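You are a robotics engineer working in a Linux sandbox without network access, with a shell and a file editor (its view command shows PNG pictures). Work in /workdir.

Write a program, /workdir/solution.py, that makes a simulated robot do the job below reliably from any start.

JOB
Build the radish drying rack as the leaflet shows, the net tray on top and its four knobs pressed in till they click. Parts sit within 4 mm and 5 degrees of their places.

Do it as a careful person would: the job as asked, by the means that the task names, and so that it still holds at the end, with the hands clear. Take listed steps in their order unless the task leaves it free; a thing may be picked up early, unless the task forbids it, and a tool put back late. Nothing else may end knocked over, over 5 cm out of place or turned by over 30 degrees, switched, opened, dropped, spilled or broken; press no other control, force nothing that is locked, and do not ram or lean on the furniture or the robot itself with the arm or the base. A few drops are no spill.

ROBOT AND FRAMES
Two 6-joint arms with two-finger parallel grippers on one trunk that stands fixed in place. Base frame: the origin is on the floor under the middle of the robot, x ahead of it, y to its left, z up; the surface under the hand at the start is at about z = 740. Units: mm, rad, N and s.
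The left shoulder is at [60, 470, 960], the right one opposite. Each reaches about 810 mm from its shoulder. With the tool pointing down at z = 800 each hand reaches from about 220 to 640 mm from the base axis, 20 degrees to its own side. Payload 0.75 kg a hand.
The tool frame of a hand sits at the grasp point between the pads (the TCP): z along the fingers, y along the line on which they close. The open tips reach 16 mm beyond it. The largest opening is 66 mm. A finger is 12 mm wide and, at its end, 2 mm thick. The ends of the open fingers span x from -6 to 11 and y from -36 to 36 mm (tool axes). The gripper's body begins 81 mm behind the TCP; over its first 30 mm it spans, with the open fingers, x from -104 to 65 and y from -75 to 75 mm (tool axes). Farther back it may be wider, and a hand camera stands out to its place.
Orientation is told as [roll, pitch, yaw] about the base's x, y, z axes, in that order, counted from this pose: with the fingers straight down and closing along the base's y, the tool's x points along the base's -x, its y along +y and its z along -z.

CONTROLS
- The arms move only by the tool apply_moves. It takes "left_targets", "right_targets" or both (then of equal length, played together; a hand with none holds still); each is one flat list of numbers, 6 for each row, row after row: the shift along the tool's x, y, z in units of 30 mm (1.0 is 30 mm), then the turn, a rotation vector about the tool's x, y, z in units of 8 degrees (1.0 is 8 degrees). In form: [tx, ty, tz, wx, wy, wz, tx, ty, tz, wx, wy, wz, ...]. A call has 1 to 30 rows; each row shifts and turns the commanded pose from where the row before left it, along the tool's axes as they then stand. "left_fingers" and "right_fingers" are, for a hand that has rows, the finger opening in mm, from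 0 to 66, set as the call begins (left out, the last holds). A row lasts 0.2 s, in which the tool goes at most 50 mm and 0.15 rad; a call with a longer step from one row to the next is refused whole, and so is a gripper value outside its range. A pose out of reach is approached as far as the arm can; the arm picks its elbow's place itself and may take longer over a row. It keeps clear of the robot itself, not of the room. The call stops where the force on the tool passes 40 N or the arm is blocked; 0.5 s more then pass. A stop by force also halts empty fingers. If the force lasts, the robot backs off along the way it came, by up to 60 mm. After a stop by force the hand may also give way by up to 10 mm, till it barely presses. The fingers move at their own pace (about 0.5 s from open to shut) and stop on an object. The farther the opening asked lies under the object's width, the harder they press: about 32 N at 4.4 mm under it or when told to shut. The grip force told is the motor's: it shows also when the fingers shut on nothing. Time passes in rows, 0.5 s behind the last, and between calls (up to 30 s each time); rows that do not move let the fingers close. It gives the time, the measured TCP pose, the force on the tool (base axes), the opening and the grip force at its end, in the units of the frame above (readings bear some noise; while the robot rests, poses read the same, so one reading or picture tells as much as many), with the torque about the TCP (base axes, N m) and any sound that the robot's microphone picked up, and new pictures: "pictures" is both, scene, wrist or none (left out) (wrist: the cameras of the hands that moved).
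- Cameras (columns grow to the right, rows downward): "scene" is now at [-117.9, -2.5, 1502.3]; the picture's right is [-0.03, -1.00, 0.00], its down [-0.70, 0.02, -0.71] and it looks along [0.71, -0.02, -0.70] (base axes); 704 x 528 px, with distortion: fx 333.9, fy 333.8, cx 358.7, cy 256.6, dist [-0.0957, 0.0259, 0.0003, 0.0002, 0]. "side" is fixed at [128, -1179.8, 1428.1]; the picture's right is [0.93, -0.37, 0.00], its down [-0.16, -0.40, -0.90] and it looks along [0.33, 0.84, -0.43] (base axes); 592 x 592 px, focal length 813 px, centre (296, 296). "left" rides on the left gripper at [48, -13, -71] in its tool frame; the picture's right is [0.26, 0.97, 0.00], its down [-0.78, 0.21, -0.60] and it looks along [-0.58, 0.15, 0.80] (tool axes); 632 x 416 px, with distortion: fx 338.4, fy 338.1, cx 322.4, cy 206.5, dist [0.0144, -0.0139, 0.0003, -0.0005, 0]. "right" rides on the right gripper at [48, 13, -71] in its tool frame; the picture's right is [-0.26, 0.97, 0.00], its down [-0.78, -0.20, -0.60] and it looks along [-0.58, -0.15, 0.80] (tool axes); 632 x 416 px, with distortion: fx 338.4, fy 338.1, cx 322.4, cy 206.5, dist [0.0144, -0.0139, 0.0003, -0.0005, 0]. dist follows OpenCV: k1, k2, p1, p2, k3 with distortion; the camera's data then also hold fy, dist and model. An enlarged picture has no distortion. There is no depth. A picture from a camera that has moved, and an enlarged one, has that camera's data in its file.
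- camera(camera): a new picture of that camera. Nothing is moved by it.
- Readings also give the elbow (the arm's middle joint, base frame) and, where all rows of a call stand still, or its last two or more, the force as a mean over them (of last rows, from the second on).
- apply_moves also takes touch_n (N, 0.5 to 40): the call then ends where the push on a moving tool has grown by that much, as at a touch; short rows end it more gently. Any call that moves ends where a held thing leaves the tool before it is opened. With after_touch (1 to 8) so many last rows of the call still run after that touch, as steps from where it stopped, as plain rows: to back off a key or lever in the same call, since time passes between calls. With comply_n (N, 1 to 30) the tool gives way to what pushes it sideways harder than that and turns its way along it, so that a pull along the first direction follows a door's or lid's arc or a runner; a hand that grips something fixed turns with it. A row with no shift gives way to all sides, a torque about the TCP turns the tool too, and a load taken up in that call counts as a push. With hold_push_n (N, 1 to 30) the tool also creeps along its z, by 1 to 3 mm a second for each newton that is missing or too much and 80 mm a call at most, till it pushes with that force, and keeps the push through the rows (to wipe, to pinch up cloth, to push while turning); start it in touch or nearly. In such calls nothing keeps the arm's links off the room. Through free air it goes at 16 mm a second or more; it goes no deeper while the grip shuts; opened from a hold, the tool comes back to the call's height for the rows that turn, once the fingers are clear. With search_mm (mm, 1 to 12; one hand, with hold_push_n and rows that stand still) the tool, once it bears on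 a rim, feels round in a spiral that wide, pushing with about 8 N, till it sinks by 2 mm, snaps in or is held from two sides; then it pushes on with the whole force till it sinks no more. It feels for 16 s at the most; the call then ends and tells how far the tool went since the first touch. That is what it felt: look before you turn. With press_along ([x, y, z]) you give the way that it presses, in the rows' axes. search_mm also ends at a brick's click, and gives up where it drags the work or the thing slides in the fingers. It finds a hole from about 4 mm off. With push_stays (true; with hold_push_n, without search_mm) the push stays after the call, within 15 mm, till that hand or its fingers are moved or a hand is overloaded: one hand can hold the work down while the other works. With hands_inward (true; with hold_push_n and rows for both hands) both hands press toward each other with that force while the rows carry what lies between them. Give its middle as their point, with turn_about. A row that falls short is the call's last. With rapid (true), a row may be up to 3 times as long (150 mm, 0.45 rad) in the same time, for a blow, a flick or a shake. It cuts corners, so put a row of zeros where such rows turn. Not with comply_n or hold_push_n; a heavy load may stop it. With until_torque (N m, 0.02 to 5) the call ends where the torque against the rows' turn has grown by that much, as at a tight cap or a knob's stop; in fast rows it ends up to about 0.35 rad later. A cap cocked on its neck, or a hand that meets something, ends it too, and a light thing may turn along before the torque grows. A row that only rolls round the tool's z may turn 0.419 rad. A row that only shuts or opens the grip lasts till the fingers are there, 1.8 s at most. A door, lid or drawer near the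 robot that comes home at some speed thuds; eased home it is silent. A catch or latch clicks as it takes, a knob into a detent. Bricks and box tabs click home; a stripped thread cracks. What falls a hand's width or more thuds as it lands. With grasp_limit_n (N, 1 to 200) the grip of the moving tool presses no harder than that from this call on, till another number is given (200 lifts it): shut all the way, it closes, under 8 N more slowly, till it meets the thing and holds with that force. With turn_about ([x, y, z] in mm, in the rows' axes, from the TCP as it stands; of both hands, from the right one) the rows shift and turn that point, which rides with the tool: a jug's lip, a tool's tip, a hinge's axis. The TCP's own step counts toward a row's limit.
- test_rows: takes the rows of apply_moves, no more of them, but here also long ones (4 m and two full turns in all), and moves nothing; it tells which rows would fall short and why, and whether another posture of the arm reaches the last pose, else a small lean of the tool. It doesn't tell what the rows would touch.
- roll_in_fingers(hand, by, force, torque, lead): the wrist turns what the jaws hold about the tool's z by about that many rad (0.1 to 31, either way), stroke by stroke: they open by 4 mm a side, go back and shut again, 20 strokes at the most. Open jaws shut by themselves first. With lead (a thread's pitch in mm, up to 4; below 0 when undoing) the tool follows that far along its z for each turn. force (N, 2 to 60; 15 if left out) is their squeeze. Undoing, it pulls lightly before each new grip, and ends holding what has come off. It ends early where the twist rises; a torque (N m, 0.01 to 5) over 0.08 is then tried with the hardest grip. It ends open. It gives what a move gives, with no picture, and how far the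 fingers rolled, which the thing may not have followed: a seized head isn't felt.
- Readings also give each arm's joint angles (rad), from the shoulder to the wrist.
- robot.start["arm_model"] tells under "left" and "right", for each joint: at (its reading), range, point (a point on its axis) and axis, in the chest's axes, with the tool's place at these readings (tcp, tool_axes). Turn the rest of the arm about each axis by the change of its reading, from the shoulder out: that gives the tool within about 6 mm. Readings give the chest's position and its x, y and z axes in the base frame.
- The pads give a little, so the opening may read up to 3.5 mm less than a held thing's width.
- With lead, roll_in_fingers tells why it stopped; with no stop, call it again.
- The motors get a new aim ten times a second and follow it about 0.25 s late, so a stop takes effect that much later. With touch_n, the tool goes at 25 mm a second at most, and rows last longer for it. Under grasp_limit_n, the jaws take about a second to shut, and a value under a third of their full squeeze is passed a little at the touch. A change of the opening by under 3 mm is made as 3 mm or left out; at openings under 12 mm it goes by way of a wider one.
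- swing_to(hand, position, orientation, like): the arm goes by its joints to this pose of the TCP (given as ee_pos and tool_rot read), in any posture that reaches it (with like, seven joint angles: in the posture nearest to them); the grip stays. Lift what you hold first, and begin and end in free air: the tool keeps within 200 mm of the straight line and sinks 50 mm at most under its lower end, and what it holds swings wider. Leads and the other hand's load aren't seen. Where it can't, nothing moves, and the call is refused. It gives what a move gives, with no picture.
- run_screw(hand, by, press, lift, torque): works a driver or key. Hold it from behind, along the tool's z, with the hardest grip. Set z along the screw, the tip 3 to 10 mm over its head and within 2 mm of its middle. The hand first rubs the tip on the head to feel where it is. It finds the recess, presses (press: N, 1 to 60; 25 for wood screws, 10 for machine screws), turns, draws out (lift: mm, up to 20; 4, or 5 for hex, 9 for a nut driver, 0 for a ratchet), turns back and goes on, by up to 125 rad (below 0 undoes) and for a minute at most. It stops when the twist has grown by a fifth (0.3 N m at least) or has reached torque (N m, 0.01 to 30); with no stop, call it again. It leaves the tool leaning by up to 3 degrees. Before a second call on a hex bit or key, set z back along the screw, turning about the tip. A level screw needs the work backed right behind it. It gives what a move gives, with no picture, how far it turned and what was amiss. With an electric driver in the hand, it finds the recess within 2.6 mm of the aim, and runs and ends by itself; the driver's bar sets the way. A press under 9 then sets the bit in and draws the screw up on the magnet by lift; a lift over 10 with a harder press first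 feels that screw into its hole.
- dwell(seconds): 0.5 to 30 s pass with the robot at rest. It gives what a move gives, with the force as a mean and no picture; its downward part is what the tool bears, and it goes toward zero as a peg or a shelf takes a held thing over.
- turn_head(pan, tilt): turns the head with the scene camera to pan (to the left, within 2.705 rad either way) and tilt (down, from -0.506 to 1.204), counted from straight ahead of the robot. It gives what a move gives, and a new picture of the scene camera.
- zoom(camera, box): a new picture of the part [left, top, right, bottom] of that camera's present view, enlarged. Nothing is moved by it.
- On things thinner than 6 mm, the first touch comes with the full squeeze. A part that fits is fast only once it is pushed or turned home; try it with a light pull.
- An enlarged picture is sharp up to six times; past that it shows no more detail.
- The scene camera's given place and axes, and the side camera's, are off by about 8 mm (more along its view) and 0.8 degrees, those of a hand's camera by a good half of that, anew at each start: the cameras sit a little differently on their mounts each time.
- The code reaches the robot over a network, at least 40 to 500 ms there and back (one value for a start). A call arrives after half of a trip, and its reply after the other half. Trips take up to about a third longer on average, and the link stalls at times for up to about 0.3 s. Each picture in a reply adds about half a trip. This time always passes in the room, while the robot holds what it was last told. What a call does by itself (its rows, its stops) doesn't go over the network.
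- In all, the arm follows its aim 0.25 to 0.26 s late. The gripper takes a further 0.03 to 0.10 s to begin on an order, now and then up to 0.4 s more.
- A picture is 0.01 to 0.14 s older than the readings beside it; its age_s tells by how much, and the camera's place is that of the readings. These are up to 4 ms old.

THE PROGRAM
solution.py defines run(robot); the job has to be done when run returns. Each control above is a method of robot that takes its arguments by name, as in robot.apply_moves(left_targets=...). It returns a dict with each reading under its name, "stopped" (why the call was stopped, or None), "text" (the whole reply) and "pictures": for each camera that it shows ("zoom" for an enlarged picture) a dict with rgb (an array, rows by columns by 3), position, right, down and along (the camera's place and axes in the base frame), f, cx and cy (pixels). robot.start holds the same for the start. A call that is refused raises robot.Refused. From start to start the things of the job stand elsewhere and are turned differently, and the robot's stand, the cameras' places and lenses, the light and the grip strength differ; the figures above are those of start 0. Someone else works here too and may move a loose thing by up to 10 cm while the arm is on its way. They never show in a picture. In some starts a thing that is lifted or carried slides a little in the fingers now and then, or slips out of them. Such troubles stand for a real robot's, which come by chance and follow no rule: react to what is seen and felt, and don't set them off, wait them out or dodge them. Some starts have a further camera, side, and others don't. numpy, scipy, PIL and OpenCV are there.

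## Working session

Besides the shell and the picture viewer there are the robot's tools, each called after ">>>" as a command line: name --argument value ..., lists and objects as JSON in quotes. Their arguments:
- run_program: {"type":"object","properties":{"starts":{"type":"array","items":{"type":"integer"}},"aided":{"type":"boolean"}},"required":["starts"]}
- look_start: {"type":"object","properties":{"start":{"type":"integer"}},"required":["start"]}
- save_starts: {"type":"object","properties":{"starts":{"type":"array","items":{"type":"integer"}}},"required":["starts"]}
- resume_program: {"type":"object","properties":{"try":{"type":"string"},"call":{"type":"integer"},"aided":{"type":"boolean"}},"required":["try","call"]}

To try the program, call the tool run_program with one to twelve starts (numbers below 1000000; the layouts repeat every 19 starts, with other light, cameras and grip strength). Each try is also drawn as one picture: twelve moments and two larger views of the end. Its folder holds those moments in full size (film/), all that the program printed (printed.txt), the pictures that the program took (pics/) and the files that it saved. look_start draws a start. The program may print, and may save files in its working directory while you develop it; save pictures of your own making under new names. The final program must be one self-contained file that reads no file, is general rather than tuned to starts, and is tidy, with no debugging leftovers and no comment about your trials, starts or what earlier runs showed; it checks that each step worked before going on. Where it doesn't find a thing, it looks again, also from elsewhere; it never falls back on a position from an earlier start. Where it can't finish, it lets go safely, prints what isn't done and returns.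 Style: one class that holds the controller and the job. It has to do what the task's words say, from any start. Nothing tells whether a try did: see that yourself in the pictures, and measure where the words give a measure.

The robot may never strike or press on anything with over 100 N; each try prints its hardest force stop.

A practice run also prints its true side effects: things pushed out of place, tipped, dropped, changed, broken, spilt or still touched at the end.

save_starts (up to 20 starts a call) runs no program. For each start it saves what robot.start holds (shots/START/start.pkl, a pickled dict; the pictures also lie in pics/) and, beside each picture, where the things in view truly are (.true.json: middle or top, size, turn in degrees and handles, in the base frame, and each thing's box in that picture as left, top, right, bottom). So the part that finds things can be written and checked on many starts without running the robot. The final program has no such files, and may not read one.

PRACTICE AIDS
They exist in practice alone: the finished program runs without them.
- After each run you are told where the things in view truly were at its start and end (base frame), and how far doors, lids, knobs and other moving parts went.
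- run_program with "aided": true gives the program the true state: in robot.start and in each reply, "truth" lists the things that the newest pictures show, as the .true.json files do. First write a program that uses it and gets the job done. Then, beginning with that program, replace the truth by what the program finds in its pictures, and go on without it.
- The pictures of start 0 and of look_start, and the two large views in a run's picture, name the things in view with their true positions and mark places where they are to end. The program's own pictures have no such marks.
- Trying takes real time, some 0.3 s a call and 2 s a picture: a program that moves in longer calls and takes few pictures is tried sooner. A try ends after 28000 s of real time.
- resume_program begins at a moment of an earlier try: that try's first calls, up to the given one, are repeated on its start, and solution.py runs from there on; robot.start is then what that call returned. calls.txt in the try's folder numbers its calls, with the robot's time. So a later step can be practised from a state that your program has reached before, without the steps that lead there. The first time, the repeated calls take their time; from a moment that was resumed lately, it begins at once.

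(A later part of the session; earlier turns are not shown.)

```bash
cd /workdir && ls && wc -l src/*.py && cat src/h_job.py
```

```text
all.txt
build.py
dev
my
pics
runs
shots
solution.py
src
start0
   19 src/0_head.py
  105 src/a_geometry.py
  125 src/b_shapes.py
  242 src/c_vision.py
  136 src/d_parts.py
  206 src/dd_search.py
  166 src/e_arms.py
   80 src/f_room.py
  179 src/g_plans.py
  665 src/h_job.py
 1923 total
# ---------------------------------------------------------------- the job

STEPS = [("drip tray", "drip tray"), ("lower posts", "post"), ("slatted tray", "slatted tray"),
         ("upper posts", "post"), ("net tray", "net tray"), ("knobs", "knob")]  # name, kind of part
PATIENCE = 5  # troubles in a row
WORKTOP = [(x, y, TABLE_Z) for x in (190, 800) for y in (-760, 760)] + [(600, 0, 1000)]
SITES = [pose((x, y, TABLE_Z), about_z(turn)) for x in range(440, 561, 20) for y in range(-260, 261, 15)
         for turn in np.radians(np.arange(0, 180, 15))]
LOOKOUTS = [(520, 330, -1.4), (330, 200, -0.3), (330, 420, 0.3), (560, 260, -0.7)]  # x, y, heading on the left side
TRAY_LOOKOUTS = [(20, 190, 0, 0, 0), (-110, 150, 0, 28, 0), (-20, 170, 0, 15, 80), (0, 190, 0, 30, 160),
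                 (-20, 170, 0, 15, -80), (-40, 170, 1.3, 25, 0), (-40, 170, -1.3, 25, 0)]  # ahead, up, turn, tilt, roll
LEANS = {"post": 1.4, "knob": 2.5} | dict.fromkeys(TRAYS, 1.5)  # degrees; a part that leans more is wedged
KNOB_PROUD = 2.3  # a knob that has not clicked stands this much above its seat


class RackBuilder:
    """Drives both arms and builds the rack. A step that goes wrong raises RuntimeError."""

    def __init__(self, robot):
        self.robot = robot
        self.arms = [make_arm("left"), make_arm("right")]
        self.head, self.head_picture = frame(np.eye(4)), None
        self.lens = frame(np.eye(4), self.head)
        self.things, self.fence, self.table = [], np.zeros((0, 3)), None
        self.awkward, self.clicked, self.clicks = [], set(), 0
        self.site, self.surveyed, self.calibrated = None, False, False
        self.step, self.setbacks = 0, 0
        self.read(robot.start)
        for arm in self.arms:
            arm.aim = arm.q.copy()

    # ------------------------------------------------------------ moving

    def read(self, reply):
        heard = str(reply.get("heard", ""))
        self.clicks += "snap" in heard
        self.surveyed &= "thud" not in heard
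        for arm in self.arms:
            arm.q = np.delete(reply[f"{arm.name}_joint angles"], 2) * arm.signs
            arm.width = reply[f"{arm.name}_gripper_width"]
            arm.force = np.array(reply[f"{arm.name}_ft_force"])
            arm.hand.T = hand_pose(arm, arm.q)
            for side, finger in zip((-1, 1), arm.fingers):
                finger.T = pose((0, side * arm.width / 2, 0))

    def send(self, arm, aims, opening=None, **options):
        """Takes the commanded pose through these joint aims."""
        aims = [q for a, b in zip([arm.aim] + aims, aims) for q in joint_line(a, b, 48, eased=False)]
        if opening is not None:
            options[f"{arm.name}_fingers"] = opening
        for first in range(0, len(aims), 30):
            batch = aims[first:first + 30]
            options[f"{arm.name}_targets"] = rows_between([arm.aim] + batch).ravel().tolist()
            reply = self.robot.apply_moves(**options)
            self.read(reply)
            halted = reply["stopped"] or "out of reach" in reply["text"]
            arm.aim = arm.q.copy() if halted else batch[-1]
            if halted:
                arm.way, arm.sag = np.zeros(6), np.zeros(6)
            if arm.held and arm.width < WIDTHS[arm.held.kind] / 2:
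                self.things.remove(arm.held)
                lost, arm.held = arm.held, None
                raise RuntimeError(f"the {lost.kind} slipped out of the {arm.name} hand")
            if halted:
                raise RuntimeError(f"the {arm.name} arm stopped: {reply['stopped'] or 'out of reach'}")
        return reply

    def drive(self, arm, path, **options):
        """Moves the joints along a path through free air, each aimed ahead by its friction."""
        q, aims = arm.q, []
        for goal in path:
            arm.way = np.where(np.abs(goal - q) > 1e-4, np.sign(goal - q), arm.way)
            q = goal
            aims.append(aim_for(arm, q))
        self.send(arm, aims, **options)
        arm.sag += 0.5 * (q - arm.q)

    def slide(self, arm, point, goal, step=5.0, height_weight=1.0):
        """Takes a point of the hand straight to goal. The command only shifts, as small turns get lost."""
        start, first = carry(arm.hand.T, point), arm.q
        q, aims = arm.q, [arm.aim]
        count = int(np.linalg.norm(goal - start) / step) + 1
        for place in np.linspace(start, goal, count + 1)[1:]:
            aim = backward(shifted(forward(aims[-1]), shift_for(arm, q, arm.way, point, place, height_weight)))
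            if aim is None:
                raise RuntimeError(f"the {arm.name} arm cannot reach")
            aim = aims[-1] + wrap(aim - aims[-1])
            moved, arm.way = give_way(arm.way, aim - aims[-1], friction(arm, q))
            q = q + moved
            aims.append(aim)
        self.send(arm, aims[1:])
        unforeseen = (np.abs(q - first) < 1e-4) & (np.abs(arm.q - first) > 0.0035)
        arm.way = np.where(unforeseen, np.sign(arm.q - first), arm.way)

    def settle(self, arm, point, goal, height=1.5, tries=5):
        """Brings a point of the hand onto goal, in height to within height; gives how far it stays above."""
        for _ in range(tries):
            miss = goal - carry(arm.hand.T, point)
            if np.hypot(*miss[:2]) < 0.7 and abs(miss[2]) < height:
                break
            self.slide(arm, point, goal, 12, 0.7 / height)
        return (carry(arm.hand.T, point) - goal)[2]

    def lift(self, arm, point, by):
        """Raises a point of the hand straight up, the first part of the way with care."""
        start = carry(arm.hand.T, point)
        for height in (5, 11, by, by):
            if carry(arm.hand.T, point)[2] < start[2] + height - 3:
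                self.slide(arm, point, start + height * UP, 4)

    def square_up(self, arm, T, tolerance):
        """Turns the hand to T, first a little aside so that the last turn is large enough to be followed."""
        for _ in range(4):
            miss = rotation_vector(T[:3, :3] @ arm.hand.T[:3, :3].T)
            if np.linalg.norm(miss / np.radians(tolerance)) < 1:
                break
            goal = self.reach(arm, T)
            arm.sag += arm.aim - aim_for(arm, arm.q)
            self.drive(arm, [goal + (0, -0.004, 0, 0, 0.03, 0), goal])

    def reach(self, arm, T):
        q = joints_for(arm, T)
        if q is None:
            raise RuntimeError(f"the {arm.name} arm cannot reach")
        return q

    def points(self, *left_out):
        return obstacles([thing for thing in self.things if thing not in left_out], self.fence)

    def travel(self, arm, T, **options):
        """Takes the hand to T, clear of everything."""
        arm.slack = np.eye(4)
        path = route(arm, self.reach(arm, T), self.points(arm.held))
        if path is None:
            raise RuntimeError(f"there is no free way for the {arm.name} arm")
        self.drive(arm, path, **options)

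    def visit(self, arm, T):
        """Takes the empty hand to a lookout; tells whether there was room for it."""
        q = joints_for(arm, T, 0.05)
        if q is None or clearance(arm, q, self.points(), 66) < SAFE_GAP + 5:
            return False
        self.travel(arm, T, opening=66)
        return True

    def grip(self, arm, opening):
        self.send(arm, [arm.aim] * 2, opening=opening)

    def park(self, *arms):
        """Takes the arms out of each other's way and out of the head's view."""
        for arm in arms:
            T = pose((330, 640 * arm.side, 1060), leaning(0.56 * arm.side, 0))
            if arm.held:
                T = hand_pose(arm, raised(arm, np.r_[0.56 * arm.side, arm.q[1:]], 1060, 0))
            if np.linalg.norm(place_of(arm.hand) - T[:3, 3]) < 40:
                continue
            if route(arm, self.reach(arm, T), self.points(arm.held)) is None:
                self.drive(arm, joint_line(arm.q, raised(arm, arm.q, place_of(arm.hand)[2] + 70, 0), 15))
            self.travel(arm, T)

    def make_way(self, arm):
        self.park(*(other for other in self.arms if other is not arm))

    # ------------------------------------------------------------ seeing

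    def hand_view(self, arm):
        return make_view(self.send(arm, [arm.aim], pictures="wrist")["pictures"][arm.name], arm.camera)

    def head_view(self, points, lens):
        """A sharp view of the region round the points, put together from enlarged pictures."""
        picture = self.head_picture
        local = carry(inverse(self.head.T), points)
        pixels = picture["f"] * local[:, :2] / local[:, 2:] + (picture["cx"], picture["cy"])
        (left, top), (right, bottom) = np.clip([pixels.min(0) - 6, pixels.max(0) + 6], 0, picture["rgb"].shape[1::-1])
        cuts = np.linspace(left, right, int(0.7 * (right - left) / (bottom - top)) + 2)
        boxes = [(max(left, a - 4), top, min(right, b + 4), bottom) for a, b in zip(cuts, cuts[1:])]
        tiles = [self.robot.zoom(camera="scene", box=[int(v) for v in box])["pictures"]["zoom"] for box in boxes]
        return make_view(stitch(tiles), lens)

    def turn_head(self, pan):
        self.head_picture = self.robot.turn_head(pan=pan, tilt=0.85)["pictures"]["scene"]
        self.head.T = camera_pose(self.head_picture)

    def calibrate_head(self):
        """Finds how the scene camera sits on its mount from the trays, which lie flat and are of known size."""
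        self.turn_head(0.0)
        self.lens.T = np.eye(4)
        view, trays = balance(self.head_view(WORKTOP, self.lens)), []
        table = table_cells(view)[1]
        for kind in TRAYS[::-1]:
            tray = part(kind, seek_tray(view, trays, table, kind, 0))
            if agreement(fit([view], [tray], [(tray, spread(6, (1, 1, 3)))])[0])[0] > 0.55:
                trays.append(part(kind, pose((*tray.T[:2, 3], TABLE_Z), about_z(bearing(tray.T[:, 0])))))
        for _ in range(2):
            fit([view], trays, [(self.lens, spread(8, 0.8))] + [(t, leeway(t, 15, 3)) for t in trays], search=False)

    def missing(self, kind):
        return COUNTS[kind] - len(of_kind(self.things, kind))

    def gather(self, view, hands):
        """Adds the posts and knobs that lie about in a view, as far as any are missing."""
        for kind in ("knob", "post"):
            for _ in range(self.missing(kind)):
                self.things += find_stray(view, self.things + hands, self.table, kind)

    def survey(self):
        """Finds all parts anew, and what else stands on the table."""
        self.park(*self.arms)
        held = [arm.held for arm in self.arms if arm.held]
        for pan in (0.0, 0.15, -0.15):
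            self.turn_head(pan)
            view = balance(self.head_view(WORKTOP, self.lens))
            bare, table = table_cells(view)
            things = find_kit(view, table, [kind for kind in TRAYS if not of_kind(held, kind)])
            lacking = [kind for kind in TRAYS + ["board"] if len(of_kind(things + held, kind)) < COUNTS[kind]]
            if not lacking:
                break
        else:
            raise RuntimeError(f"the {lacking[0]} is not to be seen")
        foreign = clutter(view, things, bare)
        self.things, self.table, self.fence = things + held, table & ~foreign, fence_round(foreign)
        self.gather(view, [])
        if not held:
            self.search_closely()
        self.awkward = [knob for knob in of_kind(self.things, "knob") if knob.parent is None]
        self.surveyed = True

    def search_closely(self):
        """Looks with the hand cameras, from several sides, for posts and knobs that the head cannot see."""
        for arm, (x, y, heading) in itertools.product(self.arms, LOOKOUTS):
            if self.calibrated and (self.missing("post") > 0 or self.missing("knob") > 0):
                self.make_way(arm)
                if self.visit(arm, pose((x, y * arm.side, 1050), leaning(heading * arm.side, 0))):
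                    view = self.hand_view(arm)
                    fit([view], self.things + arm.fingers, [(arm.hand, spread(3, 0.6))], wanted=self.things)
                    self.gather(balance(view), arm.fingers)

    def calibrate_arm(self, arm, tray):
        """Finds where the camera sits on the hand, and the arm's errors, from pictures of a tray."""
        arm.sightings, arm.errors = [], np.zeros(18)
        heading = bearing(place_of(tray) - arm.shoulder)
        near = max(0.0, np.linalg.norm((place_of(tray) - arm.shoulder)[:2]) - 500)
        for ahead, height, turn, tilt, roll in TRAY_LOOKOUTS:
            place = place_of(tray) + about_z(heading) @ (ahead - near, 0, height)
            if not self.visit(arm, pose(place, leaning(heading + turn, tilt, roll))):
                continue
            view = self.hand_view(arm)
            if not arm.sightings:
                for doubt in (spread((3, 3, 6), 0.4), spread(1, 0.3)):
                    fit([view], arm.fingers, [(arm.camera, doubt)])
            doubt = spread(*((14, 3.5), (8, 2.5), (5, 1.5))[min(len(arm.sightings), 2)])
            groups, left = fit([view], self.things + arm.fingers, [(arm.hand, doubt)], wanted=self.things)
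            share, count = agreement(groups)
            if share > 0.7 and count > 60:
                arm.sightings.append((arm.q, arm.hand.T, left[0] + spread(0.5, 0.12)))
                learn_errors(arm)
            arm.hand.T = hand_pose(arm, arm.q)

    def calibrate(self):
        """Calibrates the head, then each arm over its nearest tray; again if that was moved meanwhile."""
        self.park(*self.arms)
        self.calibrate_head()
        self.survey()
        arms = self.arms
        for _ in range(3):
            trays = [min(of_kind(self.things, *TRAYS), key=lambda t: np.linalg.norm(place_of(t) - arm.shoulder))
                     for arm in arms]
            for arm, tray in zip(arms, trays):
                self.make_way(arm)
                self.calibrate_arm(arm, tray)
            self.survey()
            arms = [arm for arm, tray in zip(arms, trays) if len(arm.sightings) < 4
                    or np.linalg.norm(place_of(of_kind(self.things, tray.kind)[0]) - place_of(tray)) > 3]
            if not arms:
                self.calibrated = True
                return self.search_closely()
        raise RuntimeError(f"the {arms[0].name} arm could not be calibrated")

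    def check_hold(self, arm, view):
        """Sees how the load sits in the fingers; it may have slid or turned between them."""
        thing, hold, results = arm.held, arm.held.T, []
        for handicap, doubt in ((0, spread(2, 2)), (0.06, spread((7, 1.5, 7), (2, 12, 2)))):
            thing.parent, thing.T = frame(np.eye(4), arm.hand), hold
            groups, _ = fit([view], self.things + arm.fingers, [(thing.parent, doubt)], wanted=[thing])
< truncated lines 307-402 >
...)), self.points(thing))[1]
            if T is None:
                raise RuntimeError(f"the {thing.kind} cannot be set down as it is held")
            goal = inverse(world(frame(np.eye(4), seat))) @ T @ hold
            self.travel(arm, shifted(T, HOVER * UP))
            self.look(arm, seat)
            if angle_between(hold[:3, 2], thing.T[:3, 2]) < 5 and self.lower(arm, seat, goal, lean):
                break
        else:
            raise RuntimeError(f"the {thing.kind} does not go into its place")
        self.release(arm, seat, goal)
        self.look(arm, thing, 4.0)
        off = inverse(goal) @ thing.T
        if seat and (np.linalg.norm(off[:3, 3]) > 3 or angle_between(off[:3, 2], UP) > (2 if thing.kind in TRAYS else 4)):
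            attach(thing, None)

    def move(self, plan, seat, goal):
        if plan.cost == np.inf:
            raise RuntimeError("a part cannot be brought to its place")
        arm, thing = plan.arm, plan.thing
        self.make_way(arm)
        if not arm.held:
            self.seize(arm, thing, plan.hold)
            self.lift(arm, carry(thing.T, foot(thing)), HOVER)
            self.look(arm, None)
        self.leave(arm, seat, goal)

    def press(self, knob):
        """Presses a knob down with the shut fingers, ever harder, till it clicks; then checks its height."""
        points, options = self.points(knob), []
        for arm, tilt in itertools.product(self.arms, range(0, 57, 8)):
            arm.slack = np.eye(4)
            top = carry(world(knob), KNOB_HEAD * UP)
            poses = [pose(top) @ spin @ pose(turn=leaning(0, tilt)) @ pose(-FINGERTIP) for spin in SPINS]
            cost, T = best_station(arm, poses, points, None)
            options.append((cost + tilt / 25 + np.linalg.norm(place_of(arm.hand) - top) / 2000, arm, T))
        _, arm, T = min(options, key=lambda option: option[0])
        if T is None:
            raise RuntimeError("a knob cannot be reached from above")
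        self.make_way(arm)
        self.travel(arm, shifted(T, HOVER * UP), opening=30)
        self.look(arm, knob, 2.0)
        self.grip(arm, 0)
        top = carry(world(knob), KNOB_HEAD * UP)
        self.slide(arm, FINGERTIP, top + 5 * UP, 4)
        self.settle(arm, FINGERTIP, top + 2 * UP, 1.0)
        self.clicks, aims, motion = 0, [arm.aim], jacobian(arm.q)
        trim = np.zeros(3)
        for push in np.arange(4, 52, 3.5):
            aims.append(aims[0] - push * motion[2] / STIFFNESS + np.linalg.inv(motion)[:, :3] @ trim)
            self.send(arm, aims[-1:])
            trim += 0.7 * (top - carry(arm.hand.T, FINGERTIP)) * (1, 1, 0)
            if self.clicks or arm.force[2] > 35.5:
                break
        self.send(arm, aims[::-1])
        self.lift(arm, FINGERTIP, HOVER)
        self.grip(arm, 30)
        self.look(arm, knob, 4.0)
        if not self.clicks and knob.T[2, 3] > TRAY_HEIGHT + KNOB_PROUD / 3:
            raise RuntimeError("a knob does not click")

    # ------------------------------------------------------------ building

    def loose(self, kind):
        """The parts of a kind that are not in the rack: one that is in a hand, or else all."""
        held = of_kind([arm.held for arm in self.arms if arm.held], kind)
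        return held or [thing for thing in of_kind(self.things, kind) if lineage(thing)[-1].kind != TRAYS[0]]

    def choose_site(self, base, knob_cost):
        """A pose for the rack that both arms reach well, if possible where its base stands now."""
        knobs, trays = self.loose("knob"), of_kind(self.things, *TRAYS)
        around = np.r_[self.fence, skins(of_kind(self.things, "board", *TRAYS[1:]))]
        around = around[np.unique(np.round(around[:, :2] / 6), axis=0, return_index=True)[1]]
        options = [(0.0, base.T)] + [(1.5, T) for T in SITES]
        options = [(cost + site_cost(self.arms, T, around), T) for cost, T in options]
        ways = {tray.kind: takings(self.arms, tray, self.points(tray, *knobs)) for tray in trays}
        points, best = self.points(*knobs, *trays), (np.inf, None)
        for cost, T in sorted(options, key=lambda option: option[0]):
            if cost >= best[0]:
                break
            track = sweep(base.T, T, 20)
            cost += sum(knob_cost for knob in knobs if in_the_way(track, skins([knob]), 12))
            if cost >= best[0] or in_the_way(track, around, 8):
                continue
            for more in building_costs(self.arms, T, {k: ways[k] for k in TRAYS[T is base.T:]}, points):
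                cost += max(0, more - 3)
                if cost >= best[0]:
                    break
            else:
                best = (cost, T)
        if best[1] is None:
            raise RuntimeError("there is no room for the rack")
        return best[1]

    def free_spots(self, thing, later):
        """Spots on the table for a thing: in reach, in view and clear of the present and the later things."""
        others, eye = [other for other in self.things + later if other is not thing], place_of(self.lens)
        spots = PLAN[::5, ::5][~grown(~self.table, 50)[::5, ::5]]
        room = KDTree(obstacles(others, self.fence)[:, :2]).query(spots)[0]
        spots = np.c_[spots, np.full(len(spots), TABLE_Z)]
        seen = cast(others, eye, unit(spots + 10 * UP - eye))[3] < 0
        reach = np.min([np.linalg.norm((spots - arm.shoulder)[:, :2], axis=1) for arm in self.arms], axis=0)
        order = np.abs(reach - 400) / 100 + 100 / (room + 1) + np.linalg.norm(spots - place_of(thing), axis=1) / 400
        spots = [spots[k] for k in np.argsort(order) if room[k] > 45 and seen[k] and reach[k] < 620]
        while spots:
            yield spots[0]
            spots = [spot for spot in spots if np.linalg.norm(spot - spots[0]) > 90]

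    def lay_aside(self, thing, goals, later, cost):
        """Lays a post or knob where it can be taken to a goal at less than this cost, among the later things."""
        now, then = self.points(thing), obstacles([other for other in later if other is not thing], self.fence)
        ways = takings(self.arms, thing, now, makeshift=True)
        for T in (T for spot in self.free_spots(thing, later) for T in resting_poses(thing.kind, spot)):
            plan = best_move(ways, T, now)
            onward = takings(self.arms, part(thing.kind, T), then) if plan.cost < np.inf else []
            if any(best_move(onward, goal, then).cost < cost for goal in goals):
                self.move(plan, None, T)
                return True
        return False

    def put_back(self, arm):
        """Leaves a hand's load out of the way: a post in a board, a tray where it was, or else on a free spot."""
        thing, points = arm.held, self.points(arm.held)
        spots, posts = list(self.free_spots(thing, [])), skins(of_kind(self.things, "post"))
        poses = [T for spot in spots for T in resting_poses(thing.kind, spot)]
        poses += [set_down(thing.kind, pose(spot) @ spin @ pose(turn=world(thing)[:3, :3]))
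                  for spot in spots for spin in SPINS[::3]]
        if thing.kind in TRAYS:
            poses = [T for T in [thing.origin] + poses if gap_around(T, points) > 3]
        options = [(None, T) for T in poses]
        if thing.kind == "post" and self.setbacks <= PATIENCE:
            options[:0] = [(board, pose(hole)) for board in of_kind(self.things, "board") for hole in HOLES
                           if np.linalg.norm(posts - carry(world(board), hole), axis=1).min() > 20]
        for seat, goal in options:
            if best_leaving(arm, thing.kind, thing.T, world(frame(goal, seat)), points)[0] < np.inf:
                return self.leave(arm, seat, goal)
        raise RuntimeError(f"there is no place to put the {thing.kind} down")

    def free_a_knob(self):
        """Lays aside one knob that the rack would stand on, hide or put out of reach; tells whether it did."""
        built, eye = rack(self.site, len(TRAYS)), place_of(self.lens)
        track = [part(TRAYS[0], T) for T in sweep(of_kind(self.things, TRAYS[0])[0].T, self.site, 40)[1:-1]]
        later = built + track + of_kind(self.things, "board", "knob")
        goals = [world(built[-1]) @ pose(corner) for corner in CORNERS]
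        for knob in list(self.awkward):
            points = obstacles([thing for thing in later if thing is not knob], self.fence)
            hidden = cast(built, eye, unit(place_of(knob) - eye)[None])[3][0] >= 0
            ways = [] if hidden else takings(self.arms, knob, points)
            if any(best_move(ways, goal, points).cost < FAIR_COST + 1 for goal in goals):
                self.awkward.remove(knob)
            elif self.lay_aside(knob, goals, later, FAIR_COST):
                self.awkward.remove(knob)
                return True
        return False

    def set_base(self, base):
        """Slides the drip tray to where the rack can be built; at full reach it is too heavy to lift."""
        self.site = self.choose_site(base, np.inf)
        if self.site is base.T:
            return
        points = self.points(base)
        plan = best_slide(takings(self.arms, base, points), self.site, points)
        if plan.cost == np.inf:
            raise RuntimeError("the drip tray cannot be brought to its place")
        arm, self.surveyed = plan.arm, False
        self.make_way(arm)
        self.seize(arm, base, plan.hold)
        try:
            track = [T @ inverse(base.T) for T in sweep(world(base), self.site, 7)]
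            self.drive(arm, [self.reach(arm, shifted(T, 3 * UP)) for T in track])
            self.settle(arm, TCP, track[-1][:3, 3], 1.5, 2)
        finally:
            self.release(arm, None, pose((*place_of(base)[:2], TABLE_Z), about_z(bearing(world(base)[:, 0]))))

    def delay(self, thing, shoulder):
        """Orders posts or knobs: stray ones first, then those that bar the way to a knob, then the nearest."""
        barring = any(np.linalg.norm(place_of(knob) - place_of(thing)) < 130 for knob in self.awkward)
        return np.linalg.norm(place_of(thing) - shoulder) + 1000 * (thing.parent is not None) - 150 * barring

    def fill_corner(self, tray, corners):
        """Puts a post or knob into one of these corners of a tray, or lays one ready for that."""
        kind, options = fastener(tray), []
        for corner in corners:
            goal = pose(corner + KNOB_PROUD * (kind == "knob") * UP)
            shoulder = self.arms[not any(corner is left for left in ordered_corners(tray)[:2])].shoulder
            for thing in sorted(self.loose(kind), key=lambda t: self.delay(t, shoulder)):
                plan = self.plan(thing, world(tray) @ goal)
                if plan.cost < FAIR_COST:
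                    return self.move(plan, tray, goal)
                options.append((plan, goal))
        if not options:
            raise RuntimeError(f"a {kind} is not to be found")
        plan, goal = min(options, key=lambda option: option[0].cost)
        for thing in self.loose(kind) if plan.cost > FAIR_COST + 3 else []:
            if self.lay_aside(thing, [world(tray) @ pose(c) for c in corners], self.things, min(plan.cost - 2, 2 * FAIR_COST)):
                return
        self.move(plan, tray, goal)

    def stack(self, below):
        """Sets the next tray on the four posts."""
        tray = self.loose(TRAYS[TRAYS.index(below.kind) + 1])[0]
        self.move(self.plan(tray, world(below) @ pose(TIER * UP)), below, pose(TIER * UP))
        self.surveyed &= tray.parent is None

    def fasten(self, tray, seats):
        """Presses the next knob that stands in the top tray; tells whether one was waiting."""
        self.clicked &= {k for k, knob in enumerate(seats) if knob}
        for k, knob in enumerate(seats):
            if knob and k not in self.clicked:
                self.press(knob)
                self.clicked.add(k)
                self.surveyed &= len(self.clicked) < len(seats)
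                return True
        return False

    def advance(self):
        """Does the next thing that the leaflet asks for; tells whether anything was left to do."""
        if not self.calibrated:
            self.calibrate()
        if not self.surveyed:
            self.survey()
        base = of_kind(self.things, TRAYS[0])[0]
        built, top = family(self.things, base), top_tray(self.things, base)
        tier, corners = TRAYS.index(top.kind), ordered_corners(top)
        seats = [standing_in(built, top, corner) for corner in corners]
        empty = [corner for corner, thing in zip(corners, seats) if not thing]
        if len(built) == 1 and (self.site is None or not same_stand(self.site, world(base))):
            self.site = self.choose_site(base, 0.3)
        settled = len(built) > 1 or same_stand(self.site, world(base))
        self.site = world(base) if settled else self.site
        self.step = min(1 + 2 * tier + (not empty), len(STEPS) - 1) if settled else 0
        due = STEPS[self.step][1]
        for arm in self.arms:
            if arm.held:
                if arm.held.kind != due or not empty and due == "knob" or self.setbacks > PATIENCE - 2:
                    self.put_back(arm)
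                    return True
                break
        else:
            if self.fasten(top, seats) if due == "knob" else self.free_a_knob():
                return True
        if not settled:
            self.set_base(base)
        elif empty:
            self.fill_corner(top, empty)
            self.surveyed &= len(empty) > 1 or due == "knob"
        elif due in TRAYS:
            self.stack(top)
        else:
            return False
        return True

    def get_clear(self):
        """Opens the empty hands and takes the arms away."""
        for arm in self.arms:
            if not arm.held and arm.width < 27:
                self.grip(arm, 40)
        self.park(*self.arms)

    def work(self):
        """Builds the rack; after each trouble it looks at everything again."""
        trouble = "it takes too many steps"
        for _ in range(70):
            try:
                if self.setbacks and not self.surveyed:
                    self.get_clear()
                if not self.advance():
                    print("The rack is built and its four knobs have clicked.")
                    return
                self.setbacks = 0
            except (RuntimeError, self.robot.Refused) as error:
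                self.surveyed, self.setbacks = False, self.setbacks + 1
                if self.setbacks > PATIENCE:
                    trouble = error
                    break
        for arm in self.arms * 2:
            with contextlib.suppress(RuntimeError, self.robot.Refused):
                if arm.held:
                    self.put_back(arm)
        with contextlib.suppress(RuntimeError, self.robot.Refused):
            self.get_clear()
        print(f"Not done: {', '.join(name for name, _ in STEPS[self.step:])} ({trouble}).")


def run(robot):
    RackBuilder(robot).work()
```

```bash
cd /workdir && sed -n 300,406p src/h_job.py
```

```text
            free.append((target, play * spread((0.6, 0.6, 0.4), (0.4, 0.4, 0.3) if target.kind in TRAYS else (1.5, 1.5, 0))))
        if arm.held and arm.held.kind in TRAYS:
            lens = frame(np.eye(4), self.lens)
            views.append(self.head_view(skins([target, arm.held]), lens))
            wanted.append(arm.held)
            free += [(lens, spread(2, 0.1)), (arm.held, spread(0.5, 0.3))]
        groups, _ = fit(views, self.things + arm.fingers + [arm.body], free, wanted)
        if agreement(groups, group)[0] < 0.5 or agreement(groups, [target])[0] < 0.4:
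            raise RuntimeError(f"the {target.kind} is not where it was")
        arm.slack = inverse(modelled_pose(arm, arm.q, arm.errors)) @ arm.hand.T

    # ------------------------------------------------------------ handling

    def plan(self, thing, goal):
        for arm in self.arms:
            arm.slack = np.eye(4)
        points = self.points(thing)
        return best_move(takings(self.arms, thing, points), goal, points, min(1.0, 0.4 * self.setbacks))

    def seize(self, arm, thing, hold):
        """Grips a thing so that it has the pose hold in the hand."""
        self.travel(arm, world(thing) @ inverse(hold) @ pose(-BACK_OFF * UP), opening=opening_for(part(thing.kind, hold)))
        self.look(arm, thing)
        T = world(thing) @ inverse(hold)
        self.square_up(arm, T @ pose((5 - BACK_OFF) * UP), 1.2)
        self.slide(arm, TCP, carry(T, -20 * UP), 10)
        self.slide(arm, TCP, T[:3, 3] + 2 * UP, 7)
        self.settle(arm, TCP, T[:3, 3], 1.0, 3)
        self.grip(arm, 0)
        if not -3.5 < arm.width - WIDTHS[thing.kind] < 1.5 + 11 * abs(hold[1, 2]):
            raise RuntimeError(f"the {arm.name} hand did not get hold of the {thing.kind}")
        thing.origin, arm.held = world(thing), thing
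        attach(thing, arm.hand)

    def release(self, arm, seat, T):
        """Lets go of the load, which then has the pose T in the frame of seat, and draws the hand back."""
        thing, arm.held = arm.held, None
        if thing:
            opening, thing.parent, thing.T = opening_for(thing), seat, T
            self.grip(arm, opening)
            self.slide(arm, TCP, carry(arm.hand.T, -BACK_OFF * UP), 10)

    def lower(self, arm, seat, goal, lean):
        """Brings the load gently down to goal in the seat's frame; tells whether it sits there within lean degrees."""
        thing = arm.held
        tray = thing.kind in TRAYS

        def target(height):
            return shifted(world(frame(goal, seat)), height * UP)

        def sink(height, *limits):
            return self.settle(arm, carry(thing.T, foot(thing)), carry(target(height), foot(thing)), *limits)

        self.square_up(arm, target(HOVER - 2) @ inverse(thing.T), (0.5, 0.5, 0.25) if tray else 0.5)
        self.slide(arm, carry(thing.T, foot(thing)), carry(target(17), foot(thing)), 4)
        sink(15)
        if seat is None:
            sink(9, 0.8, 3)
            for height in (5, 2.5, 0, -2.5):
                if sink(height, 0.8, 3) > 1.2:
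                    break
            return True
        if tray:
            self.look(arm, seat)
            sink(15)
        if all(sink(height, 0.8, 3) < 4 for height in (9, 6, 3)):
            sink(0.5, 0.8, 3)
            self.look(arm, seat)
            if thing.kind == "post":
                thing.T = inverse(arm.hand.T) @ in_socket(world(thing), target(0))
            if angle_between(world(thing)[:3, 2], target(0)[:3, 2]) < lean and sink(-0.6, 0.8, 2) < 2.3:
                return True
        self.lift(arm, carry(thing.T, foot(thing)), HOVER - (world(thing) - target(0))[2, 3])
        return False

    def leave(self, arm, seat, goal):
        """Leaves the load at goal, a pose in the frame of seat (None: on the table), and checks that it sits there."""
        thing = arm.held
        for lean in LEANS[thing.kind] * np.linspace(1, 1.4, 5):
            arm.slack, hold = np.eye(4), thing.T
            T = best_leaving(arm, thing.kind, hold, world(frame(goal, seat)), self.points(thing))[1]
            if T is None:
                raise RuntimeError(f"the {thing.kind} cannot be set down as it is held")
            goal = inverse(world(frame(np.eye(4), seat))) @ T @ hold
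            self.travel(arm, shifted(T, HOVER * UP))
            self.look(arm, seat)
            if angle_between(hold[:3, 2], thing.T[:3, 2]) < 5 and self.lower(arm, seat, goal, lean):
                break
        else:
            raise RuntimeError(f"the {thing.kind} does not go into its place")
        self.release(arm, seat, goal)
        self.look(arm, thing, 4.0)
        off = inverse(goal) @ thing.T
        if seat and (np.linalg.norm(off[:3, 3]) > 3 or angle_between(off[:3, 2], UP) > (2 if thing.kind in TRAYS else 4)):
            attach(thing, None)

    def move(self, plan, seat, goal):
        if plan.cost == np.inf:
            raise RuntimeError("a part cannot be brought to its place")
        arm, thing = plan.arm, plan.thing
        self.make_way(arm)
        if not arm.held:
            self.seize(arm, thing, plan.hold)
            self.lift(arm, carry(thing.T, foot(thing)), HOVER)
            self.look(arm, None)
        self.leave(arm, seat, goal)
```

```bash
cd /workdir && cat src/0_head.py src/a_geometry.py src/b_shapes.py src/d_parts.py
```

```text
"""Builds the radish drying rack: drip tray, posts, slatted tray, posts, net tray, knobs.

The parts are found by fitting their shapes to the edges in the pictures. Lengths are in mm,
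angles in rad unless a name or a note says degrees.
"""

import contextlib
import itertools
from types import SimpleNamespace

import cv2
import numpy as np
from scipy.optimize import least_squares
from scipy.spatial import ConvexHull, KDTree
from scipy.spatial.transform import Rotation

TABLE_Z = 740.0


# ---------------------------------------------------------------- poses

UP = np.array([0.0, 0.0, 1.0])
TOOL_DOWN = np.diag([-1.0, 1.0, -1.0])


def pose(place=(0, 0, 0), turn=None):
    """A 4 x 4 pose from a place and a rotation matrix."""
    T = np.eye(4)
    T[:3, 3] = place
    if turn is not None:
        T[:3, :3] = turn
    return T


def inverse(T):
    return pose(-T[:3, :3].T @ T[:3, 3], T[:3, :3].T)


def carry(T, points):
    """Points of the frame T, told in the frame that T is told in."""
    return np.asarray(points, float) @ T[:3, :3].T + T[:3, 3]


def rotation(vector):
    return cv2.Rodrigues(np.asarray(vector, float))[0]


def rotation_vector(R):
    return Rotation.from_matrix(R).as_rotvec()


def about_z(angle):
    c, s = np.cos(angle), np.sin(angle)
    return np.array([[c, -s, 0], [s, c, 0], [0, 0, 1]])


def about_y(angle):
    c, s = np.cos(angle), np.sin(angle)
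    return np.array([[c, 0, s], [0, 1, 0], [-s, 0, c]])


def twist(step):
    """The pose for a shift and a rotation vector."""
    return pose(step[:3], rotation(step[3:]))


def untwist(T):
    return np.r_[T[:3, 3], rotation_vector(T[:3, :3])]


def shifted(T, by):
    return pose(T[:3, 3] + by, T[:3, :3])


def unit(v):
    return v / np.maximum(np.linalg.norm(v, axis=-1, keepdims=True), 1e-9)


def wrap(angle):
    return (angle + np.pi) % (2 * np.pi) - np.pi


def bearing(v):
    return np.arctan2(v[1], v[0])


def angle_between(a, b):
    """In degrees."""
    return np.degrees(np.arccos(np.clip(unit(a) @ unit(b), -1, 1)))


def spread(shift, turn):
    """Six standard deviations from millimetres and degrees (one number or three each)."""
    return np.r_[np.ones(3) * shift, np.radians(np.ones(3) * turn)] + 1e-6


def frame(T, parent=None, shape=None, **more):
    """A node of the scene, equal only to itself: a pose in its parent's frame, and perhaps a shape."""
    return SimpleNamespace(identity=object(), T=T, parent=parent, shape=shape, **more)


def world(node):
    return node.T if node.parent is None else world(node.parent) @ node.T


def lineage(node):
    return [] if node is None else [node] + lineage(node.parent)


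def family(nodes, elder):
    """Of these nodes, the elder and all that it bears."""
    return [node for node in nodes if elder in lineage(node)]


def place_of(node):
    return world(node)[:3, 3]


def attach(node, parent):
    """Hangs a node on another parent without moving it."""
    T = world(node)
    node.parent, node.T = parent, T if parent is None else inverse(world(parent)) @ T


# ---------------------------------------------------------------- shapes

TABLE, BAMBOO, BROWN, BOARD, HOLE, METAL, NET, RED, DARK = range(9)
COLOURS = np.array([(95, 118, 135), (175, 140, 85), (135, 90, 60), (88, 60, 48), (42, 24, 14),
                    (160, 160, 158), (55, 115, 70), (155, 40, 35), (36, 36, 36)], float)


def lathe(profile, x=0.0, y=0.0):
    """Bands of a turned solid; the profile's (radius, z, material) run upward along its outside."""
    return [(x, y, r0, z0, r1, z1, m) for (r0, z0, m), (r1, z1, _) in zip(profile, profile[1:])]


def hull(corners, material):
    """A convex solid: its face planes, its edges and its material."""
    corners = np.array(corners, float)
    solid = ConvexHull(corners)
    planes, edges = solid.equations, []
    for face, neighbours in enumerate(solid.neighbors):
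        for k, other in enumerate(neighbours):
            if other > face and planes[face, :3] @ planes[other, :3] < 0.99:
                edges.append(corners[np.delete(solid.simplices[face], k)])
    return np.unique(planes.round(6), axis=0), np.array(edges), material


def block(xs, ys, zs, material):
    return hull(list(itertools.product(xs, ys, zs)), material)


def shape(bands=(), hulls=(), hidden=()):
    """A shape of turned bands and convex solids; the hidden solids cover but give no edges."""
    bands = np.array(bands, float).reshape(-1, 7)
    rings = np.unique(np.r_[bands[:, :4], bands[:, [0, 1, 4, 5]]], axis=0)
    rings = rings[rings[:, 2] > 0]
    solids = list(hulls) + list(hidden)
    rim = np.c_[rings[:, 2], rings[:, 2], 0 * rings[:, 2]]
    extent = np.concatenate([rings[:, [0, 1, 3]] - rim, rings[:, [0, 1, 3]] + rim]
                            + [edges.reshape(-1, 3) for _, edges, _ in solids])
    lines = np.concatenate([np.zeros((0, 2, 3))] + [edges for _, edges, _ in hulls])
    return SimpleNamespace(bands=bands, rings=rings, lines=lines, solids=solids,
                           low=extent.min(0), high=extent.max(0))


def cast_shape(form, origin, rays):
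    """Distance, material and normal where unit rays from origin first meet a shape."""
    count = len(rays)
    reach, material, normal = np.full(count, np.inf), np.zeros(count, int), np.zeros((count, 3))
    every = np.arange(count)

    def take(t, m, n):
        nearer = t < reach
        reach[nearer], material[nearer], normal[nearer] = t[nearer], m[nearer], n[nearer]

    if len(form.bands):
        x, y, r0, z0, r1, z1, kind = form.bands.T
        ox, oy, oz = origin[0] - x, origin[1] - y, origin[2] - z0
        dx, dy, dz = rays[:, :1], rays[:, 1:2], rays[:, 2:]
        flat = z0 == z1
        slope = (r1 - r0) / np.where(flat, 1, z1 - z0)
        radius = r0 + slope * oz
        a = dx * dx + dy * dy - (slope * dz) ** 2
        b = ox * dx + oy * dy - radius * slope * dz
        root = np.sqrt(b * b - a * (ox * ox + oy * oy - radius ** 2))
        t = np.where(flat, -oz / dz, (-b - np.sign(z1 - z0) * root) / a)
        px, py = ox + t * dx, oy + t * dy
        r = np.hypot(px, py)
        share = np.where(flat, (r - r0) / (r1 - r0), (oz + t * dz) / (z1 - z0))
        t = np.where((t > 0) & (share >= 0) & (share <= 1), t, np.inf)
        k = t.argmin(1)
        out = (z1 - z0)[k] / r[every, k]
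        take(t[every, k], kind[k].astype(int),
             unit(np.c_[px[every, k] * out, py[every, k] * out, (r0 - r1)[k]]))
    for planes, _, kind in form.solids:
        rate = rays @ planes[:, :3].T
        t = -(planes[:, :3] @ origin + planes[:, 3]) / rate
        entries = np.where(rate < 0, t, -np.inf)
        k = entries.argmax(1)
        entry = entries[every, k]
        hit = (entry > 0) & (entry < np.where(rate > 0, t, np.inf).min(1))
        take(np.where(hit, entry, np.inf), np.full(count, kind), planes[k, :3])
    return reach, material, normal


def cast(things, origin, rays):
    """As cast_shape for a whole scene on the table; also tells which thing is met (-1: none)."""
    with np.errstate(all="ignore"):
        reach = np.where(rays[:, 2] < 0, (TABLE_Z - 3 - origin[2]) / rays[:, 2], 1e6)
        material, normal = np.full(len(rays), TABLE), np.tile(UP, (len(rays), 1))
        owner = np.full(len(rays), -1)
        for number, thing in enumerate(things):
            T, form = world(thing), thing.shape
            start, local = carry(inverse(T), origin), rays @ T[:3, :3]
            a, b = (form.low - 0.1 - start) / local, (form.high + 0.1 - start) / local
            near = np.flatnonzero(np.maximum(np.minimum(a, b).max(1), 0) < np.maximum(a, b).min(1))
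            if len(near):
                t, m, n = cast_shape(form, start, local[near])
                nearer = t < np.where(owner[near] < 0, np.inf, reach[near])
                k = near[nearer]
                reach[k], material[k], owner[k] = t[nearer], m[nearer], number
                normal[k] = n[nearer] @ T[:3, :3].T
    return reach, material, normal, owner


def outline(form, eye, pitch):
    """Points and tangents along a shape's edges and silhouettes, pitch radians apart for the eye."""
    x, y, r0, z0, r1, z1, _ = form.bands[form.bands[:, 3] < form.bands[:, 5]].T
    ex, ey = eye[0] - x, eye[1] - y
    cosine = (r0 + (r1 - r0) / (z1 - z0) * (eye[2] - z0)) / np.maximum(np.hypot(ex, ey), 1e-6)
    lines = [form.lines]
    for side in (1, -1):
        phi = np.arctan2(ey, ex) + side * np.arccos(np.clip(cosine, -1, 1))
        ends = [np.c_[x + r * np.cos(phi), y + r * np.sin(phi), z] for r, z in ((r0, z0), (r1, z1))]
        lines.append(np.stack(ends, 1)[np.abs(cosine) < 1])
    points, tangents = [np.zeros((0, 3))], [np.zeros((0, 3))]
    for a, b in np.concatenate(lines):
        count = int(round(np.linalg.norm(b - a) / (pitch * np.linalg.norm((a + b) / 2 - eye))))
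        points.append(a + np.outer((np.arange(count) + 0.5) / max(count, 1), b - a))
        tangents.append(np.tile(unit(b - a), (count, 1)))
    for x, y, r, z in form.rings:
        count = max(6, int(3 * np.pi * r / (pitch * np.linalg.norm(eye - (x, y, z)))))
        phi = (np.arange(count) + 0.3) * 2 * np.pi / count
        points.append(np.c_[x + r * np.cos(phi), y + r * np.sin(phi), np.full(count, z)])
        tangents.append(np.c_[-np.sin(phi), np.cos(phi), np.zeros(count)])
    return np.concatenate(points), np.concatenate(tangents)


# ---------------------------------------------------------------- the kit

TRAY_HEIGHT, POST_BODY, PEG = 32.0, 58.0, 12.0
TIER = TRAY_HEIGHT + POST_BODY
WALL_TOP, FLOOR_TOP = 27.1, 7.7
POST_RADIUS, KNOB_RADIUS, KNOB_HEAD = 9.47, 11.65, 19.15
CORNERS = [np.array([x, y, TRAY_HEIGHT]) for x in (-110, 110) for y in (-68, 68)]
HOLES = [np.array([x, 0, 16.0]) for x in range(-120, 121, 48)]
FLOORS = {"drip tray": METAL, "slatted tray": BAMBOO, "net tray": NET}
TRAYS = list(FLOORS)
COUNTS = {"post": 8, "knob": 4, "board": 2} | dict.fromkeys(TRAYS, 1)
WIDTHS = {"post": 2 * POST_RADIUS, "knob": 2 * KNOB_RADIUS} | dict.fromkeys(TRAYS, 8.0)
WEIGHTS = {"post": 0.15, "knob": 0.1} | dict.fromkeys(TRAYS, 2.0)  # N; the table bears the rest of the drip tray
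LOWER_PEG = [(0, -11.8, BAMBOO), (4.7, -11.8, BAMBOO), (5.9, -10.6, BAMBOO)]


def tray_shape(floor):
    bush = [(0, 0, BROWN), (13.42, 0, BROWN), (13.42, 31.8, BROWN), (7.7, 31.8, BROWN),
            (6.15, 30.5, HOLE), (6.15, 18.8, HOLE), (0, 18.8, HOLE)]
    solids = [block((-101, 101), (y - 4, y + 4), (4.1, WALL_TOP), BAMBOO) for y in (-68, 68)]
    solids += [block((x - 4, x + 4), (-59, 59), (4.1, WALL_TOP), BAMBOO) for x in (-110, 110)]
    if floor == BAMBOO:
        solids += [block((x - 5.9, x + 5.9), (-64, 64), (4.85, FLOOR_TOP), floor)
                   for x in 17.63 * np.arange(-5, 6)]
    else:
        solids.append(block((-106, 106), (-64, 64), (4, FLOOR_TOP), floor))
    return shape([band for x, y, _ in CORNERS for band in lathe(bush, x, y)], solids)


def post_shape():
    half = LOWER_PEG + [(5.9, 0, BAMBOO), (POST_RADIUS, 0, BAMBOO)]
    return shape(lathe(half + [(r, POST_BODY - z, m) for r, z, m in half[::-1]]))


def knob_shape():
    head = [(5.9, 0), (10.9, 0), (KNOB_RADIUS, 3.6), (KNOB_RADIUS, 14.15), (9.05, KNOB_HEAD), (0, KNOB_HEAD)]
    return shape(lathe(LOWER_PEG + [(r, z, RED) for r, z in head]))


def board_shape():
    holes = [band for x, _, z in HOLES for band in lathe([(6.43, z + 0.05, HOLE), (0, z + 0.05, HOLE)], x)]
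    return shape(holes, [block((-142, 142), (-20, 20), (0, 16), BOARD)])


def skin(form, pitch=7.0):
    """Points spread over a shape's edges and round faces."""
    points = [np.linspace(a, b, int(np.linalg.norm(b - a) / pitch) + 2) for a, b in form.lines]
    for x, y, r0, z0, r1, z1, _ in form.bands:
        for r, z in np.linspace((r0, z0), (r1, z1), int(abs(z1 - z0) / pitch) + 2):
            phi = np.linspace(0, 2 * np.pi, int(r) + 2)
            points.append(np.c_[x + r * np.cos(phi), y + r * np.sin(phi), np.full(len(phi), z)])
    points = np.concatenate(points)
    points = points[np.argsort(-points[:, 2], kind="stable")]
    return points[np.unique(np.round(points / 5), axis=0, return_index=True)[1]]


SHAPES = {kind: tray_shape(floor) for kind, floor in FLOORS.items()}
SHAPES.update({"post": post_shape(), "knob": knob_shape(), "board": board_shape()})
SKINS = {kind: skin(form) for kind, form in SHAPES.items()}
BOXES = {kind: block(*zip(form.low, form.high), DARK) for kind, form in SHAPES.items()}


def part(kind, T, parent=None):
    """A part; trays and boards have their origin underneath, posts and knobs above the lower peg."""
    return frame(T, parent, SHAPES[kind], kind=kind)


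def of_kind(things, *kinds):
    return [thing for thing in things if thing.kind in kinds]


def skins(things):
    return np.concatenate([np.zeros((0, 3))] + [carry(world(thing), SKINS[thing.kind]) for thing in things])


def foot(thing):
    """The point of a part that meets its seat first."""
    return np.zeros(3) if thing.kind in TRAYS else -PEG * UP


def fastener(tray):
    """The kind of part that goes into a tray's corners."""
    return "knob" if tray.kind == TRAYS[-1] else "post"


def rack(T, tiers):
    """The parts of a rack that stands at T and is built up to so many trays, the top one last."""
    things = [part(TRAYS[0], T)]
    for kind in TRAYS[1:tiers]:
        below = things[-1]
        things += [part("post", pose(corner), below) for corner in CORNERS] + [part(kind, pose(TIER * UP), below)]
    return things


def laid(place, heading):
    """The pose of a post or knob that lies with its top toward heading."""
    return pose(place, about_z(heading) @ about_y(np.pi / 2))


def resting_poses(kind, spot):
    """Poses in which a part lies at a spot on the table."""
    if kind in TRAYS:
        return [pose(spot, about_z(turn)) for turn in np.radians((90, 45, 135, 0))]
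    return [laid(spot + WIDTHS[kind] / 2 * UP, heading) for heading in np.radians((180, 90, -90, 0))]


def set_down(kind, T):
    """The pose T, raised or lowered till the part touches the table."""
    return shifted(T, (TABLE_Z - carry(T, SKINS[kind])[:, 2].min()) * UP)


def top_tray(things, base):
    return max(of_kind(family(things, base), *TRAYS), key=lambda tray: TRAYS.index(tray.kind))


def standing_in(things, tray, corner):
    """The post or knob in a tray's corner, or None."""
    return next((t for t in things if t.parent is tray and np.linalg.norm(t.T[:3, 3] - corner) < 10), None)


def in_socket(T, socket):
    """The pose of a post whose top is as at T, and whose lower peg is in a socket."""
    top = carry(T, POST_BODY * UP)
    turn = rotation(np.cross(T[:3, 2], unit(top - carry(socket, -PEG / 2 * UP))))
    return pose(top, turn) @ shifted(T, -top)


def is_lying(thing):
    return abs(world(thing)[2, 2]) < 0.7


def leeway(thing, shift, turn):
    """The spread of a thing that may have shifted and turned on what it rests on."""
    return spread((0, shift, shift), (4 * turn, 0, 0)) if is_lying(thing) else spread((shift, shift, 0), (0, 0, turn))
```

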